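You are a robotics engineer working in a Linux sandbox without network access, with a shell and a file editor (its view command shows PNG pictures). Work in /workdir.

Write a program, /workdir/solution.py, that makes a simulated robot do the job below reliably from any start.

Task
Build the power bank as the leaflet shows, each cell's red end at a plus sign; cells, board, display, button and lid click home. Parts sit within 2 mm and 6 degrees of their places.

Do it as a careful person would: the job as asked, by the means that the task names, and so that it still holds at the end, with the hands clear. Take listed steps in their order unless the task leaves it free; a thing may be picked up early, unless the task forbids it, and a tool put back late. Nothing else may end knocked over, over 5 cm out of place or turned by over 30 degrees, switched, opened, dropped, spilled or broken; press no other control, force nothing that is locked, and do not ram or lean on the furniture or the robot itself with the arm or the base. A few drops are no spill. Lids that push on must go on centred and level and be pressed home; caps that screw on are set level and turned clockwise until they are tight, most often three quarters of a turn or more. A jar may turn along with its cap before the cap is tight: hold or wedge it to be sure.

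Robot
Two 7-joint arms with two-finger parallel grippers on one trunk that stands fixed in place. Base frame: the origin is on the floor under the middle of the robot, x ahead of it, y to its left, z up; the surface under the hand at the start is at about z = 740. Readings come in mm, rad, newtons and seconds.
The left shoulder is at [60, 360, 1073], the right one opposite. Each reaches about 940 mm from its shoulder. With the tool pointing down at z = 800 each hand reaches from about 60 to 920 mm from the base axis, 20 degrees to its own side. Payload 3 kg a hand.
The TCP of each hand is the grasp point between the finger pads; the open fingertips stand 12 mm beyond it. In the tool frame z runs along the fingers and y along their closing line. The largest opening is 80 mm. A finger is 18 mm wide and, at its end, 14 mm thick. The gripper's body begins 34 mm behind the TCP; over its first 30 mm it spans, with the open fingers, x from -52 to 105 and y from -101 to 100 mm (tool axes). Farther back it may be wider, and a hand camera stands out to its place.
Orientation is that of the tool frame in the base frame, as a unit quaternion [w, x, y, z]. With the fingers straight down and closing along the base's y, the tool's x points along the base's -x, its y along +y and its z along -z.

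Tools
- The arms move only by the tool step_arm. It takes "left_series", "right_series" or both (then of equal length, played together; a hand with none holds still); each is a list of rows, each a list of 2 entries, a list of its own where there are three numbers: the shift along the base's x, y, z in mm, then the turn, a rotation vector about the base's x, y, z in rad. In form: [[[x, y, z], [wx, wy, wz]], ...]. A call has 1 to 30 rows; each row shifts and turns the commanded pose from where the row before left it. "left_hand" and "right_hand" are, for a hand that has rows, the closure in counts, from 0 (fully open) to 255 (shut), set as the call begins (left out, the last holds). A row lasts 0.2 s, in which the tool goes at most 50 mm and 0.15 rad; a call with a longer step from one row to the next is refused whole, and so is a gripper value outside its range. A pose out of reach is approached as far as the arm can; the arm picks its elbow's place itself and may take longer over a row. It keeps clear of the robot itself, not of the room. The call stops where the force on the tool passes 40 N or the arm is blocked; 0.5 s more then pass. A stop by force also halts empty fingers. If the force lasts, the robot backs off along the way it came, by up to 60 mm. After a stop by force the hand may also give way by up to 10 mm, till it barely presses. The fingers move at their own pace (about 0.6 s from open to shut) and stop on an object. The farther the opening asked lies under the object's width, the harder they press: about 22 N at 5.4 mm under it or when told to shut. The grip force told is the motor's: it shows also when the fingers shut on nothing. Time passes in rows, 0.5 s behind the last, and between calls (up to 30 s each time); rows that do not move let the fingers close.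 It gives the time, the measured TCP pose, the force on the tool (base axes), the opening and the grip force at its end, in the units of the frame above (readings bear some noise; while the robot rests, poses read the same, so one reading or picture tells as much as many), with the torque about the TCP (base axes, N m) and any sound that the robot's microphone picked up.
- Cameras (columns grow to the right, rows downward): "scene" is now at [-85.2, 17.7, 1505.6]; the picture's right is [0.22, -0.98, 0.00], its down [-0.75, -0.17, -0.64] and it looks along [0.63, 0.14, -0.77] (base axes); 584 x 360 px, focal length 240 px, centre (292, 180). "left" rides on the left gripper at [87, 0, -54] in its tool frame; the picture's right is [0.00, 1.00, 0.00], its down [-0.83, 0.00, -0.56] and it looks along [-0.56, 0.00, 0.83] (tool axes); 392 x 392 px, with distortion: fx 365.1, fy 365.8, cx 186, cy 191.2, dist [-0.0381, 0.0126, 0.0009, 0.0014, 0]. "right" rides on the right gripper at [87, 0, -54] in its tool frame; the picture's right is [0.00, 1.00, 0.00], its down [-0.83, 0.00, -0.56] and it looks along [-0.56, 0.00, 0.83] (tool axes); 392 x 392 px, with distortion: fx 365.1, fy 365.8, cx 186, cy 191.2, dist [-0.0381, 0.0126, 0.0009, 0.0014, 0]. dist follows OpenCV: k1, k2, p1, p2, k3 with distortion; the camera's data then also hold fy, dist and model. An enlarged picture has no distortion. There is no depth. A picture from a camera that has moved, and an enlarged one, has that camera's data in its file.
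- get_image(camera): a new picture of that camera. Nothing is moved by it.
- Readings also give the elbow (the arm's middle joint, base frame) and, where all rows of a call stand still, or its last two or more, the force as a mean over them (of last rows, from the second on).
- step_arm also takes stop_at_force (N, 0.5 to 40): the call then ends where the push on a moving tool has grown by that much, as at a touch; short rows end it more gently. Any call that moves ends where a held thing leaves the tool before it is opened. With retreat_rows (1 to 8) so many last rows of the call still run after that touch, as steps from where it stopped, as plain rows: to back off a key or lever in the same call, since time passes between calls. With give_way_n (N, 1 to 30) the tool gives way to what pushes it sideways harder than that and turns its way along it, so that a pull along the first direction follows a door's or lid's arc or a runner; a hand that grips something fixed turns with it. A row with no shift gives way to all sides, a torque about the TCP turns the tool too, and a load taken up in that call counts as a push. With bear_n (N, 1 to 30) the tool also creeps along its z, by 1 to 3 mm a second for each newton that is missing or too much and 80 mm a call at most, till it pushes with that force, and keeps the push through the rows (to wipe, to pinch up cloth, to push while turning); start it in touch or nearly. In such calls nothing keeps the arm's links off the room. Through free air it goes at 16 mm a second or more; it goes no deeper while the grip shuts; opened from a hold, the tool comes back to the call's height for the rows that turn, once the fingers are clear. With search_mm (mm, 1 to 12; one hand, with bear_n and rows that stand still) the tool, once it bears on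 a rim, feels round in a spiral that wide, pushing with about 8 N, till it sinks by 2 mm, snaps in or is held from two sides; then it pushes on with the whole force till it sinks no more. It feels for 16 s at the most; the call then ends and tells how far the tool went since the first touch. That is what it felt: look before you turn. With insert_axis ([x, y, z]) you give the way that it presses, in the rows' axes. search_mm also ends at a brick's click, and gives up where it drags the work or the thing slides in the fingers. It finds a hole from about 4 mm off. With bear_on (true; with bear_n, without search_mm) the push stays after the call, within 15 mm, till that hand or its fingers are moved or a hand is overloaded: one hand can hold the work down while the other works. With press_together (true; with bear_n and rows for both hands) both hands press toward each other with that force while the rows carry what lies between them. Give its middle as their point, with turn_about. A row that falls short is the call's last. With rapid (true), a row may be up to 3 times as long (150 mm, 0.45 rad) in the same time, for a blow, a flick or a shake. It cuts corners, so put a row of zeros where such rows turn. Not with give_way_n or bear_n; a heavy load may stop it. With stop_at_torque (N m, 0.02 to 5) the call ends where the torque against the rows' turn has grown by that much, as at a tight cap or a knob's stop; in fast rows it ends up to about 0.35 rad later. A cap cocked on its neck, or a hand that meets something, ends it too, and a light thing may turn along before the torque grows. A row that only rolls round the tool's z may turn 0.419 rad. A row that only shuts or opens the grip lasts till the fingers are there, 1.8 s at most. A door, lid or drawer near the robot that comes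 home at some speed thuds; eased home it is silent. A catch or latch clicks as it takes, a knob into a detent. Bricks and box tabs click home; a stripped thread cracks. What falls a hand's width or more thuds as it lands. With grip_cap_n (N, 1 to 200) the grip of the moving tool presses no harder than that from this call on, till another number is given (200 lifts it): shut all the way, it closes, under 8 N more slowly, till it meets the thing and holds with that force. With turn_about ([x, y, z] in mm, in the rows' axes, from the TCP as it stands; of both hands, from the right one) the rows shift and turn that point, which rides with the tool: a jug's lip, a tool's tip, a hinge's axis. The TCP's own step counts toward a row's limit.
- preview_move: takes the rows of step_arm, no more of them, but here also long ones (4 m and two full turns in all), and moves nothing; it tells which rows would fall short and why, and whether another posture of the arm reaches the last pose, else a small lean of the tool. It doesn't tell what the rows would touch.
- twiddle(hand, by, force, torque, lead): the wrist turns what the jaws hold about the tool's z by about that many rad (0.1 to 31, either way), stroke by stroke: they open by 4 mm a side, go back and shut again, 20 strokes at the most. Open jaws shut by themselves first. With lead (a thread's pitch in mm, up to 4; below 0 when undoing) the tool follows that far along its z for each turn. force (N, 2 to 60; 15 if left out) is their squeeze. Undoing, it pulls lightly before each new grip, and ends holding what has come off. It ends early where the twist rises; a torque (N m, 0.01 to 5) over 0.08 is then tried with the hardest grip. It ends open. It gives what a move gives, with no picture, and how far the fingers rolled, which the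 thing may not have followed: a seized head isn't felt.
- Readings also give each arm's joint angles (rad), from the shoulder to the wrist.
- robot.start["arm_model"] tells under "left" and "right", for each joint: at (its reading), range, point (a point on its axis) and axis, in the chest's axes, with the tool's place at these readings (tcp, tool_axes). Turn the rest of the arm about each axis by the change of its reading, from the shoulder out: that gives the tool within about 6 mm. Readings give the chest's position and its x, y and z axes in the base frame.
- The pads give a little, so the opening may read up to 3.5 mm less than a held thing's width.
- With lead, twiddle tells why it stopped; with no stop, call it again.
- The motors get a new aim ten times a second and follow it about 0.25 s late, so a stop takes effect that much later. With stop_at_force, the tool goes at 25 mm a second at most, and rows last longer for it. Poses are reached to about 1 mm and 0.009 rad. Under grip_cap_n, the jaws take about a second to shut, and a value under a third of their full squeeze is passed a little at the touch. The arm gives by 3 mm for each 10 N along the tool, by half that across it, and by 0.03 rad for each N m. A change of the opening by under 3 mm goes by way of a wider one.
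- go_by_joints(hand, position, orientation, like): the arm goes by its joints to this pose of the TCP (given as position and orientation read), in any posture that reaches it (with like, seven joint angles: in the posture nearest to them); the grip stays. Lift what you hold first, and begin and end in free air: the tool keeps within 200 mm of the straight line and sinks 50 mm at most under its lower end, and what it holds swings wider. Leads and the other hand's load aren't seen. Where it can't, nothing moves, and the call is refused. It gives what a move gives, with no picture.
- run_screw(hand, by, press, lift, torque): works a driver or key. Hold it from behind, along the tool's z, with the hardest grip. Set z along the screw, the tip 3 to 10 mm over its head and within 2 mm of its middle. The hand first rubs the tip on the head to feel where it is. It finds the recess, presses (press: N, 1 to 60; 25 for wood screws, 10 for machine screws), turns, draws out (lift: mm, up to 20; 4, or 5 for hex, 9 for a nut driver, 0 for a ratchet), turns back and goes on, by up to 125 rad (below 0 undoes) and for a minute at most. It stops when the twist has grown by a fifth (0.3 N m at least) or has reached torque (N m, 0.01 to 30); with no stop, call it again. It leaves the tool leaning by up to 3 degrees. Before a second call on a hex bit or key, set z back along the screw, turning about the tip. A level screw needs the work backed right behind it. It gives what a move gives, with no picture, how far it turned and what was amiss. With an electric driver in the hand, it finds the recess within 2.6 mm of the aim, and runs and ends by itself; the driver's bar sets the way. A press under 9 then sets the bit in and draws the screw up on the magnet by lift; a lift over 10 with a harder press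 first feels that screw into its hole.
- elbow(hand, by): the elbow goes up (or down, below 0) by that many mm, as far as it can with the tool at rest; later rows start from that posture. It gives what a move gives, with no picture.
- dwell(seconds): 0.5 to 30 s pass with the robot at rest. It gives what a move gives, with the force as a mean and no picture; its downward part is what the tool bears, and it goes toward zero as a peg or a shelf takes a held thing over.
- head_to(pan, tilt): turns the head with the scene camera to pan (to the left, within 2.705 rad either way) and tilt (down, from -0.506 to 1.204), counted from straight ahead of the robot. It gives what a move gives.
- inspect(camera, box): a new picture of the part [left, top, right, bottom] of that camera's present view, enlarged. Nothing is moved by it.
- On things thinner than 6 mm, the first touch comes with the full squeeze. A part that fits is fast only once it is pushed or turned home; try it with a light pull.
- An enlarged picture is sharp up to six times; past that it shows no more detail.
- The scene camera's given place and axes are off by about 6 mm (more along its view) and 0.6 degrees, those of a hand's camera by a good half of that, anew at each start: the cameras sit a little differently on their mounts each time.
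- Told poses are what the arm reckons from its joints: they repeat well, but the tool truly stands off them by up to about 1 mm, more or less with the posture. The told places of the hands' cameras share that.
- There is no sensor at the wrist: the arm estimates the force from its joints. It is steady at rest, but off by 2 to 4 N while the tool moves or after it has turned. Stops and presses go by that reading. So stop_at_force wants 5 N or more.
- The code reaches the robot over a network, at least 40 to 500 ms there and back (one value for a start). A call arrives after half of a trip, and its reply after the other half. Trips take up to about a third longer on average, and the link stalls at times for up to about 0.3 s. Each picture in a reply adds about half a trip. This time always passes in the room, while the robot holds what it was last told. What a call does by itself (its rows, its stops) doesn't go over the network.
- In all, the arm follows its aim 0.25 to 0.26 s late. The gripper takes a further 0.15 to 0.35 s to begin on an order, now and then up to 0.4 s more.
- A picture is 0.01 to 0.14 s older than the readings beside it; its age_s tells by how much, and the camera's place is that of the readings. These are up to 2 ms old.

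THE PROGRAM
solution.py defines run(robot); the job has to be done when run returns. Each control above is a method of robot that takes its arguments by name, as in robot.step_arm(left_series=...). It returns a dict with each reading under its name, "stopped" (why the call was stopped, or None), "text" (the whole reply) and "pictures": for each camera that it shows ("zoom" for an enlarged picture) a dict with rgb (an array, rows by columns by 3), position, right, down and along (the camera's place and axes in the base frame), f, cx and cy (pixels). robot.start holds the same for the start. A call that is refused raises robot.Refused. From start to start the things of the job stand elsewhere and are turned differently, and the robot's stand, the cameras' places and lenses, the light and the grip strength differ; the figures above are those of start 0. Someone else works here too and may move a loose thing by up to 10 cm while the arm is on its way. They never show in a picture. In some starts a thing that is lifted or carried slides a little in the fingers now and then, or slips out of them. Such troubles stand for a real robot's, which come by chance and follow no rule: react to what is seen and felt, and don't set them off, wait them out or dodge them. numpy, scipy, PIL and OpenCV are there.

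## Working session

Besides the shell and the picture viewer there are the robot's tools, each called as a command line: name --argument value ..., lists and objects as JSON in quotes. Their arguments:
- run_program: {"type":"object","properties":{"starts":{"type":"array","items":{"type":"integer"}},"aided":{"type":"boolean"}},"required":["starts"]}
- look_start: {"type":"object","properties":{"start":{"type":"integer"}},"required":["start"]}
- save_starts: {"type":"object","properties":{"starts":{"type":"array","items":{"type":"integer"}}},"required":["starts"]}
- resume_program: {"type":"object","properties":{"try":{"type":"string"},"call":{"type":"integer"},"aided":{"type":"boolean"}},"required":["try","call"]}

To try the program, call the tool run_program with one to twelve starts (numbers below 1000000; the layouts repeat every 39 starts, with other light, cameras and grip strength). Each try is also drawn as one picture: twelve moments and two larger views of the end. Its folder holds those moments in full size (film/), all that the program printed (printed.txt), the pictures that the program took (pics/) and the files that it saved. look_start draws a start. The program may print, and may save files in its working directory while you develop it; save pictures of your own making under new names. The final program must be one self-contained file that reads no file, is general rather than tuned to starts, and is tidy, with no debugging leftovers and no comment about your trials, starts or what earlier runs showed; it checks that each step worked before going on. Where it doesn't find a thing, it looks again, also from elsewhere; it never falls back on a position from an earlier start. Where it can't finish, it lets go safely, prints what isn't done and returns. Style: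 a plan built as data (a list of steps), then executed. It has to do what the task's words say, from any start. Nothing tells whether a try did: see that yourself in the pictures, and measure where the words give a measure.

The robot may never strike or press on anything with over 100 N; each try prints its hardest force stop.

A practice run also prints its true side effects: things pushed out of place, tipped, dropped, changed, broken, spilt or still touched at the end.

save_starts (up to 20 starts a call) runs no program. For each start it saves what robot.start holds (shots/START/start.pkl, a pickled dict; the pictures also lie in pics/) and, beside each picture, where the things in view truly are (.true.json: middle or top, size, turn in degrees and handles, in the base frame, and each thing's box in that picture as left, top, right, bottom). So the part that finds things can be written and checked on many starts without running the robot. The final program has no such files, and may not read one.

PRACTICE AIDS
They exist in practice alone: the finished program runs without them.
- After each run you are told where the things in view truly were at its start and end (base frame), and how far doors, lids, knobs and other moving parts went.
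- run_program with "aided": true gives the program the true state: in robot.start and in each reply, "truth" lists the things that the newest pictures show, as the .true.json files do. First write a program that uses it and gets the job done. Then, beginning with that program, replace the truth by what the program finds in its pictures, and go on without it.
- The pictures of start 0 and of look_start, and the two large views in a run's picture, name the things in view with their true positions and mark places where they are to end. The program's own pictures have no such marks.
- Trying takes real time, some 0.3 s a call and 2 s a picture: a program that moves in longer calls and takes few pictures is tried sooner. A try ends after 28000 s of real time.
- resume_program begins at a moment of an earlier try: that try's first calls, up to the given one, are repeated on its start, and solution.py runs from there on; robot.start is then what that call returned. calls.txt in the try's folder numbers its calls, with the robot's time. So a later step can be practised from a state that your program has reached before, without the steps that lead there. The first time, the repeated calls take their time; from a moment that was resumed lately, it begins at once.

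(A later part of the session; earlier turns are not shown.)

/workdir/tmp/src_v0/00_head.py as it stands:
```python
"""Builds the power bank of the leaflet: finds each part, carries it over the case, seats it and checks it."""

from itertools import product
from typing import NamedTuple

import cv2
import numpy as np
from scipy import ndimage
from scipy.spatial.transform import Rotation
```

```bash
cd /workdir && ls -la . src dev && wc -l src/*.py
```

```text
.:
total 76
drwxr-xr-x 10 agent agent  4096 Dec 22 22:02 .
drwxr-xr-x 22 root  root   4096 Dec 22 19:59 ..
drwxr-xr-x  2 agent agent  4096 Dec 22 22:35 __pycache__
drwxr-xr-x  2 agent agent  4096 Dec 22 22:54 dev
-rw-r--r--  1 agent agent   735 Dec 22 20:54 mont.py
drwxr-xr-x  2 agent agent  4096 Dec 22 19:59 pics
drwxr-xr-x 20 agent agent  4096 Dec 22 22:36 runs
drwxr-xr-x 41 agent agent  4096 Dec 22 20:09 shots
-rw-r--r--  1 agent agent 26371 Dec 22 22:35 solution.py
drwxr-xr-x  2 agent agent  4096 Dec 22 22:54 src
drwxr-xr-x  3 agent agent  4096 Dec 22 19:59 start0
drwxr-xr-x  3 agent agent  4096 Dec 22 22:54 tmp

dev:
total 80
drwxr-xr-x  2 agent agent 4096 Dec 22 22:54 .
drwxr-xr-x 10 agent agent 4096 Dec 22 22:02 ..
-rw-r--r--  1 agent agent 3264 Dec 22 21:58 ba.py
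-rw-r--r--  1 agent agent 1918 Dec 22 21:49 ba0.py
-rwxr-xr-x  1 agent agent  467 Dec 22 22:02 build.sh
-rw-r--r--  1 agent agent 2098 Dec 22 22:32 colstat.py
-rw-r--r--  1 agent agent 1196 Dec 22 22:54 dettest.py
-rw-r--r--  1 agent agent 7765 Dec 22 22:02 exp1.py
-rw-r--r--  1 agent agent 2184 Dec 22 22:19 exp2.py
-rw-r--r--  1 agent agent  544 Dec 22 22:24 exp3.py
-rw-r--r--  1 agent agent 1603 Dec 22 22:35 exp4.py
-rw-r--r--  1 agent agent 1890 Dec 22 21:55 geo.py
-rw-r--r--  1 agent agent 1675 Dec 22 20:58 layouts.py
-rw-r--r--  1 agent agent  829 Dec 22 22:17 logview.py
-rw-r--r--  1 agent agent 1646 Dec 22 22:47 paint_try.py
-rw-r--r--  1 agent agent 4354 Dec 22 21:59 pshapes.py
-rw-r--r--  1 agent agent  604 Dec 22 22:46 sv.py
-rw-r--r--  1 agent agent 2814 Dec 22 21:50 xlib.py

src:
total 60
drwxr-xr-x  2 agent agent  4096 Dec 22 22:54 .
drwxr-xr-x 10 agent agent  4096 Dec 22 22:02 ..
-rw-r--r--  1 agent agent   300 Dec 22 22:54 00_head.py
-rw-r--r--  1 agent agent 16914 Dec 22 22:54 10_core.py
-rw-r--r--  1 agent agent  6154 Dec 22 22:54 20_shapes.py
-rw-r--r--  1 agent agent  9591 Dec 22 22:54 25_finding.py
-rw-r--r--  1 agent agent  4951 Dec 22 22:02 30_hand.py
   10 src/00_head.py
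  370 src/10_core.py
  161 src/20_shapes.py
  173 src/25_finding.py
  104 src/30_hand.py
  818 total
```

```bash
cd /workdir && cat src/00_head.py src/10_core.py
```

```text
"""Builds the power bank of the leaflet: finds each part, carries it over the case, seats it and checks it."""

from copy import deepcopy
from itertools import product
from typing import NamedTuple

import cv2
import numpy as np
from scipy import ndimage
from scipy.spatial.transform import Rotation
# ---------------------------------------------------------------- poses

UP = np.array([0.0, 0.0, 1.0])


def turn(rotvec):
    return Rotation.from_rotvec(np.asarray(rotvec, float)).as_matrix()


def rotvec(R):
    return Rotation.from_matrix(R[:3, :3]).as_rotvec()


def about_z(degrees):
    return turn([0, 0, np.radians(degrees)])


def pose(R=None, p=(0, 0, 0)):
    T = np.eye(4)
    if R is not None:
        T[:3, :3] = R
    T[:3, 3] = p
    return T


def flat(x, y, z, yaw=0.0):
    return pose(about_z(yaw), (x, y, z))


def inverse(T):
    return pose(T[:3, :3].T, -T[:3, :3].T @ T[:3, 3])


def apply(T, points):
    return np.asarray(points, float) @ T[:3, :3].T + T[:3, 3]


def shifted(T, by):
    return pose(T[:3, :3], T[:3, 3] + np.asarray(by, float))


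def yaw_of(T):
    return np.degrees(np.arctan2(T[1, 0], T[0, 0]))


def wrap(degrees, period=360.0):
    return (degrees + period / 2) % period - period / 2


def unit(v):
    v = np.asarray(v, float)
    return v / np.maximum(np.linalg.norm(v, axis=-1, keepdims=True), 1e-9)


def angle_between(A, B):
    return np.degrees(np.linalg.norm(rotvec(A[:3, :3] @ B[:3, :3].T)))


def distance(A, B):
    return np.linalg.norm(A[:3, 3] - B[:3, 3])


def nudged(T, step, pivot):
    """T after a turn step[3:] about the pivot and a shift step[:3]."""
    R = turn(step[3:])
    return pose(R @ T[:3, :3], R @ (T[:3, 3] - pivot) + pivot + step[:3])


def doubt(shift, tilt, axes=np.eye(3)):
    """Six columns that tell how far a pose may be off: shift mm along, tilt degrees about these axes."""
    columns = np.zeros((6, 6))
    columns[:3, :3], columns[3:, 3:] = axes[:3, :3] * shift, axes[:3, :3] * np.radians(tilt)
    return columns


def lattice(spans, pitch):
    """Points that fill a box, its faces included, at most a pitch apart."""
    return np.array(list(product(*[np.linspace(a, b, int(np.ceil(abs(b - a) / pitch)) + 1) for a, b in spans])))


# ---------------------------------------------------------------- shapes

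class Shape:
    """A part as a camera meets it: short pieces of edge, spots of colour, and the solids that hide them."""

    def __init__(self, piece=4.0):
        self.piece = piece
        self.ends = np.zeros((0, 2, 3))
        self.blocks = []
        self.rods = []
        self.outlines = []
        self.spots = {}

    def line(self, a, b):
        a, b = np.array(a, float), np.array(b, float)
        count = int(np.linalg.norm(b - a) / self.piece + 0.87) or 1
        stops = a + np.linspace(0, 1, count + 1)[:, None] * (b - a)
        self.ends = np.concatenate([self.ends, np.stack([stops[:-1], stops[1:]], 1)])

    def loop(self, points):
        for a, b in zip(points, np.roll(points, -1, axis=0)):
            self.line(a, b)

    def patch(self, axis, at, span_a, span_b):
        """The rim of a rectangle that lies square to this axis."""
        (a0, a1), (b0, b1) = span_a, span_b
        self.loop([np.insert([float(a), b], axis, at) for a, b in ((a0, b0), (a1, b0), (a1, b1), (a0, b1))])

    def ring(self, axis, at, centre, radius, count=20):
        angles = np.arange(count) * 2 * np.pi / count
        rim = np.c_[np.cos(angles), np.sin(angles)] * radius / np.cos(np.pi / count) ** 0.67 + centre
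        points = np.insert(rim, axis, at, axis=1)
        self.ends = np.concatenate([self.ends, np.stack([points, np.roll(points, -1, axis=0)], 1)])

    def block(self, xs, ys, zs, edges=""):
        """A solid box; edges names those to be fitted: t(op), b(ottom), u(pright)."""
        self.blocks.append(np.sort([xs, ys, zs], axis=1).T)
        if "t" in edges:
            self.patch(2, zs[1], xs, ys)
        if "b" in edges:
            self.patch(2, zs[0], xs, ys)
        if "u" in edges:
            for x, y in product(xs, ys):
                self.line((x, y, zs[0]), (x, y, zs[1]))

    def rod(self, axis, span, centre, radius, outline=None):
        """A solid cylinder; outline is the stretch of it whose two contour lines are fitted."""
        self.rods.append((axis, span, np.array(centre, float), radius))
        if outline:
            self.outlines.append((axis, outline, np.array(centre, float), radius))

    def dab(self, colour, points, normals):
        """Spots of a colour; the length of a normal is the area that its spot stands for."""
        self.spots[colour] = np.r_[self.spots.get(colour, np.zeros((0, 6))), np.c_[points, normals]]

    def paint(self, colour, xs, ys, zs, pitch, faces="xyz"):
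        """Colours those faces of a box that lie square to the named axes."""
        spans = np.sort([xs, ys, zs], axis=1)
        counts = np.maximum(np.rint(np.ptp(spans, axis=1) / pitch), 1).astype(int)
        cell = np.ptp(spans, axis=1) / counts
        for axis, end in product(("xyz".index(face) for face in faces), (0, 1)):
            stops = [[span[end]] if k == axis else span[0] + (np.arange(counts[k]) + 0.5) * cell[k] for k, span in enumerate(spans)]
            points = np.array(list(product(*stops)))
            self.dab(colour, points, np.tile(np.eye(3)[axis] * (2 * end - 1) * np.delete(cell, axis).prod(), (len(points), 1)))

    def paint_round(self, colour, axis, span, radius, rings):
        """Colours the side of a cylinder that lies round this axis."""
        step = (span[1] - span[0]) / rings
        for k in range(rings):
            angles = (np.arange(9) + k / 2) * 2 * np.pi / 9
            outward = np.insert(np.c_[np.cos(angles), np.sin(angles)], axis, 0, axis=1)
            self.dab(colour, outward * radius + np.eye(3)[axis] * (span[0] + (k + 0.5) * step), outward * step * radius * 0.7)

    def with_part(self, part, T):
        """This shape with another's solids and colours set into it at T, square to its axes."""
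        whole = deepcopy(self)
        for colour, spots in whole.spots.items():
            whole.spots[colour] = spots[~part.hides(apply(inverse(T), spots[:, :3]), 1e4 * UP, 1.0)]
        whole.blocks += [block + T[:3, 3] for block in part.blocks]
        whole.rods += [(axis, np.add(span, T[axis, 3]), centre + np.delete(T[:3, 3], axis), radius)
                       for axis, span, centre, radius in part.rods]
        for colour, spots in part.spots.items():
            upward = spots[unit(spots[:, 3:])[:, 2] > 0.5]
            whole.dab(colour, apply(T, upward[:, :3]), upward[:, 3:])
        return whole

    def gap(self, points):
        """How near these points come to the solids."""
        outside = [np.maximum(low - points, points - high) for low, high in self.blocks]
        for axis, (start, end), centre, radius in self.rods:
            along, across = points[:, axis], np.linalg.norm(np.delete(points, axis, 1) - centre, axis=1)
            outside.append(np.c_[np.maximum(start - along, along - end), across - radius])
        return min(np.linalg.norm(np.maximum(o, 0), axis=1).min() for o in outside)

    def edges(self, eye):
        """All pieces of edge for an eye at this point of the part's frame."""
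        contours = Shape(self.piece)
        for axis, (start, end), centre, radius in self.outlines:
            to_eye = np.delete(eye, axis) - centre
            half = np.arccos(min(1.0, radius / max(np.linalg.norm(to_eye), 1e-6)))
            for angle in np.arctan2(to_eye[1], to_eye[0]) + np.array([half, -half]):
                rim = centre + radius * np.array([np.cos(angle), np.sin(angle)])
                contours.line(np.insert(rim, axis, start), np.insert(rim, axis, end))
        return np.concatenate([self.ends, contours.ends])

    def hides(self, points, eye, margin):
        """Which points lie behind the solids (grown by margin) as seen from the eye."""
        way = eye - points
        way[np.abs(way) < 1e-9] = 1e-9
        hidden = np.zeros(len(points), bool)
        for low, high in self.blocks:
            grown = np.maximum(margin, (low - high) / 2 + 0.02)
            a, b = (low - grown - points) / way, (high + grown - points) / way
            enter, leave = np.minimum(a, b).max(1), np.maximum(a, b).min(1)
            hidden |= (enter < leave) & (leave > 0) & (enter < 1)
        for axis, (start, end), centre, radius in self.rods:
            p, d = np.delete(points, axis, 1) - centre, np.delete(way, axis, 1)
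            dd, pd = (d * d).sum(1), (p * d).sum(1)
            gap = pd ** 2 - dd * ((p * p).sum(1) - (radius + margin) ** 2)
            root = np.sqrt(np.maximum(gap, 0))
            a, b = (start - margin - points[:, axis]) / way[:, axis], (end + margin - points[:, axis]) / way[:, axis]
            enter = np.maximum((-pd - root) / dd, np.minimum(a, b))
            leave = np.minimum((-pd + root) / dd, np.maximum(a, b))
            hidden |= (gap > 0) & (enter < leave) & (leave > 0) & (enter < 1)
        return hidden

    def corners(self):
        points = self.ends.reshape(-1, 3)
        return np.array(list(product(*zip(points.min(0), points.max(0)))))

    def middle(self):
        return self.corners().mean(0)


# ---------------------------------------------------------------- pictures

class View:
    """A picture without distortion, its camera's pose, and what is known to stand in front."""

    def __init__(self, picture, correction=np.eye(4)):
        self.f, self.centre = float(picture["f"]), np.array([picture["cx"], picture["cy"]], float)
        self.rgb = np.asarray(picture["rgb"])
        if picture.get("dist") is not None:
            lens = np.array([[self.f, 0, self.centre[0]], [0, picture["fy"], self.centre[1]], [0, 0, 1]])
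            ideal = np.array([[self.f, 0, self.centre[0]], [0, self.f, self.centre[1]], [0, 0, 1]])
            self.rgb = cv2.undistort(self.rgb, lens, np.asarray(picture["dist"], float), None, ideal)
        self.size = np.array(self.rgb.shape[1::-1])
        u, _, v = np.linalg.svd(np.array([picture["right"], picture["down"], picture["along"]], float).T)
        self.told = pose(u @ v, picture["position"])
        self.T = self.told @ correction
        self.hiders = []
        self.smooth = cv2.GaussianBlur(self.rgb.astype(np.float32), (0, 0), 0.8)

    @property
    def eye(self):
        return self.T[:3, 3]

    def depth(self, points):
        return (np.asarray(points, float) - self.eye) @ self.T[:3, 2]

    def project(self, points):
        q = (np.asarray(points, float) - self.eye) @ self.T[:3, :3]
        return self.centre + self.f * q[..., :2] / np.maximum(q[..., 2:], 1e-3)

    def rays(self, pixels):
        xy = (np.asarray(pixels, float) - self.centre) / self.f
        return np.concatenate([xy, np.ones_like(xy[..., :1])], -1) @ self.T[:3, :3].T

    def on_level(self, pixels, z):
        rays = self.rays(pixels)
        return self.eye + rays * (z - self.eye[2]) / np.minimum(rays[..., 2:], -1e-3)

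    def within(self, pixels, border=2):
        return ((pixels >= border) & (pixels <= self.size - 1 - border)).all(-1)

    def sample(self, pixels):
        grid = np.asarray(pixels, np.float32).reshape(len(pixels), -1, 2)
        values = cv2.remap(self.smooth, grid, None, cv2.INTER_LINEAR, borderMode=cv2.BORDER_REPLICATE)
        return values.reshape(pixels.shape[:-1] + (3,))

    def sees(self, points, shape, T, others=()):
        """Which points on a part (its shape at pose T) show in the picture."""
        seen = self.within(self.project(points)) & (self.depth(points) > 20)
        for solid, place, margin in [(shape, T, -0.12)] + [(s, P, 0.3) for s, P in [*self.hiders, *others]]:
            back = inverse(place)
            seen[seen] = ~solid.hides(apply(back, points[seen]), apply(back, self.eye), margin)
        return seen


# ---------------------------------------------------------------- fitting shapes to pictures

class Probes:
    """The visible pieces of a shape in one view, with the steps in colour found across each."""

    def __init__(self, view, shape, T, others=()):
        self.view = view
        ends = shape.edges(apply(inverse(T), view.eye))
        inner = ends.mean(1, keepdims=True) + 0.8 * (ends - ends.mean(1, keepdims=True))
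        world = apply(T, inner)
        pixels = view.project(world)
        keep = view.sees(world.reshape(-1, 3), shape, T, others).reshape(-1, 2).all(1)
        keep &= np.linalg.norm(pixels[:, 1] - pixels[:, 0], axis=1) > 1.5
        self.points, self.pixels = world[keep].mean(1), pixels[keep]
        along = unit(self.pixels[:, 1] - self.pixels[:, 0])
        self.normal = np.c_[-along[:, 1], along[:, 0]]
        self.scale = view.f / view.depth(self.points)

    def slopes(self, pivot):
        """Pixels that each piece moves across itself for each of the six steps of nudged."""
        view = self.view
        q = (self.points - view.eye) @ view.T[:3, :3]
        across = np.c_[self.normal, -(self.normal * q[:, :2]).sum(1) / q[:, 2]] * self.scale[:, None]
        across = across @ view.T[:3, :3].T
        return np.c_[across, np.cross(self.points - pivot, across)]

    def scan(self, reach):
        """Strength (0 to 1) and exact offset of the colour steps within reach pixels of each piece."""
        offsets = np.arange(-reach - 2, reach + 3)
        share = np.linspace(0, 1, 7)[None, :, None]
        spine = self.pixels[:, :1] + share * (self.pixels[:, 1:] - self.pixels[:, :1])
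        grid = spine[:, :, None] + offsets[:, None] * self.normal[:, None, None]
        profile = self.view.sample(grid).mean(1)
        step = np.linalg.norm(profile[:, 2:] - profile[:, :-2], axis=2)
        step *= self.view.within(grid[:, 3, 1:-1], 1)
        left, mid, right = step[:, :-2], step[:, 1:-1], step[:, 2:]
        contrast = mid / (profile[:, 2:-2].mean(2) + 25)
        strength = np.where((mid > left) & (mid >= right), contrast ** 2 / (contrast ** 2 + 0.09 ** 2), 0)
        exact = offsets[2:-2] + np.clip(0.5 * (right - left) / np.maximum(2 * mid - left - right, 1e-6), -0.5, 0.5)
        return strength, exact

    def nearest(self, tolerance):
        """Offset in mm and weight of the step that best continues each piece."""
        width = np.maximum(tolerance * self.scale, 1.0)[:, None]
        strength, exact = self.scan(int(2.5 * width.max()) + 1)
        merit = strength * np.exp(-0.5 * (exact / width) ** 2)
        best = np.arange(len(merit)), merit.argmax(1)
        return exact[best] / self.scale, merit[best]


def search(probes, slopes, rng):
    """The step, in units of the doubt, that lays most pieces onto colour steps; by annealed sampling."""
    reach = int(np.clip(2.5 * np.percentile(np.linalg.norm(slopes, axis=1), 90), 6, 110))
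    slopes = slopes.astype(np.float32)
    peaks = probes.scan(reach)[0].astype(np.float32)
    if len(peaks) > 320:
        some = rng.choice(len(peaks), 320, replace=False)
        slopes, peaks = slopes[some], peaks[some]
    starts = np.arange(len(peaks)) * peaks.shape[1]
    pool, width, size = np.zeros((1, 6)), max(1.5, reach / 14), 1.0
    for level in range(6):
        field = peaks.copy()
        for k in range(1, int(2.5 * width) + 1):
            faded = peaks * np.exp(-0.5 * (k / width) ** 2)
            field[:, k:] = np.maximum(field[:, k:], faded[:, :-k])
            field[:, :-k] = np.maximum(field[:, :-k], faded[:, k:])
        field -= 0.5 * field.mean(1, keepdims=True)
        field[:, [0, -1]] = 0
        count = 4000 if level == 0 else 1500
        trials = np.r_[pool, pool[rng.integers(len(pool), size=count)] + rng.normal(size=(count, 6)) * size]
        cells = np.clip(np.rint(trials.astype(np.float32) @ slopes.T) + reach, 0, 2 * reach).astype(np.int32)
        merit = field.ravel()[cells + starts].mean(1) - 0.002 * (trials ** 2).sum(1)
        pool = trials[np.argsort(-merit)[:(40, 24, 12, 6, 3, 1)[level]]]
        width, size = max(1.2, width * 0.7), size * (0.3 if level == 0 else 0.55)
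    return pool[0]


class Fit(NamedTuple):
    T: np.ndarray
    support: float


def fit(shape, guess, view, columns, others=()):
    """Fits a shape's edges to a view. The support (0 to 1) is that of the worse of its x and y."""
    pivot, rng = apply(guess, shape.middle()), np.random.default_rng(0)
    T, total = guess, np.zeros(6)
    for share, tolerance in ((1.0, 0), (0.25, 0), (0, 0.3), (0, 0.25), (0, 0.2), (0, 0.2)):
        probes = Probes(view, shape, T, others)
        if len(probes.points) < 6:
            return Fit(guess, 0.0)
        slopes = probes.slopes(pivot + (columns @ total)[:3])
        if share:
            total = total + share * search(probes, slopes @ columns * share, rng)
        else:
            offset, weight = probes.nearest(tolerance)
            moves = slopes @ columns / probes.scale[:, None]
            weighted = moves.T * weight / 0.25 ** 2
            total = total + np.linalg.solve(weighted @ moves + np.eye(6), weighted @ offset - total)
        T = nudged(guess, columns @ total, pivot)
    telling = (slopes[:, :3] @ T[:3, :2] / probes.scale[:, None]) ** 2
    return Fit(T, float((weight @ telling / (telling.sum(0) + 0.3)).min()))
```

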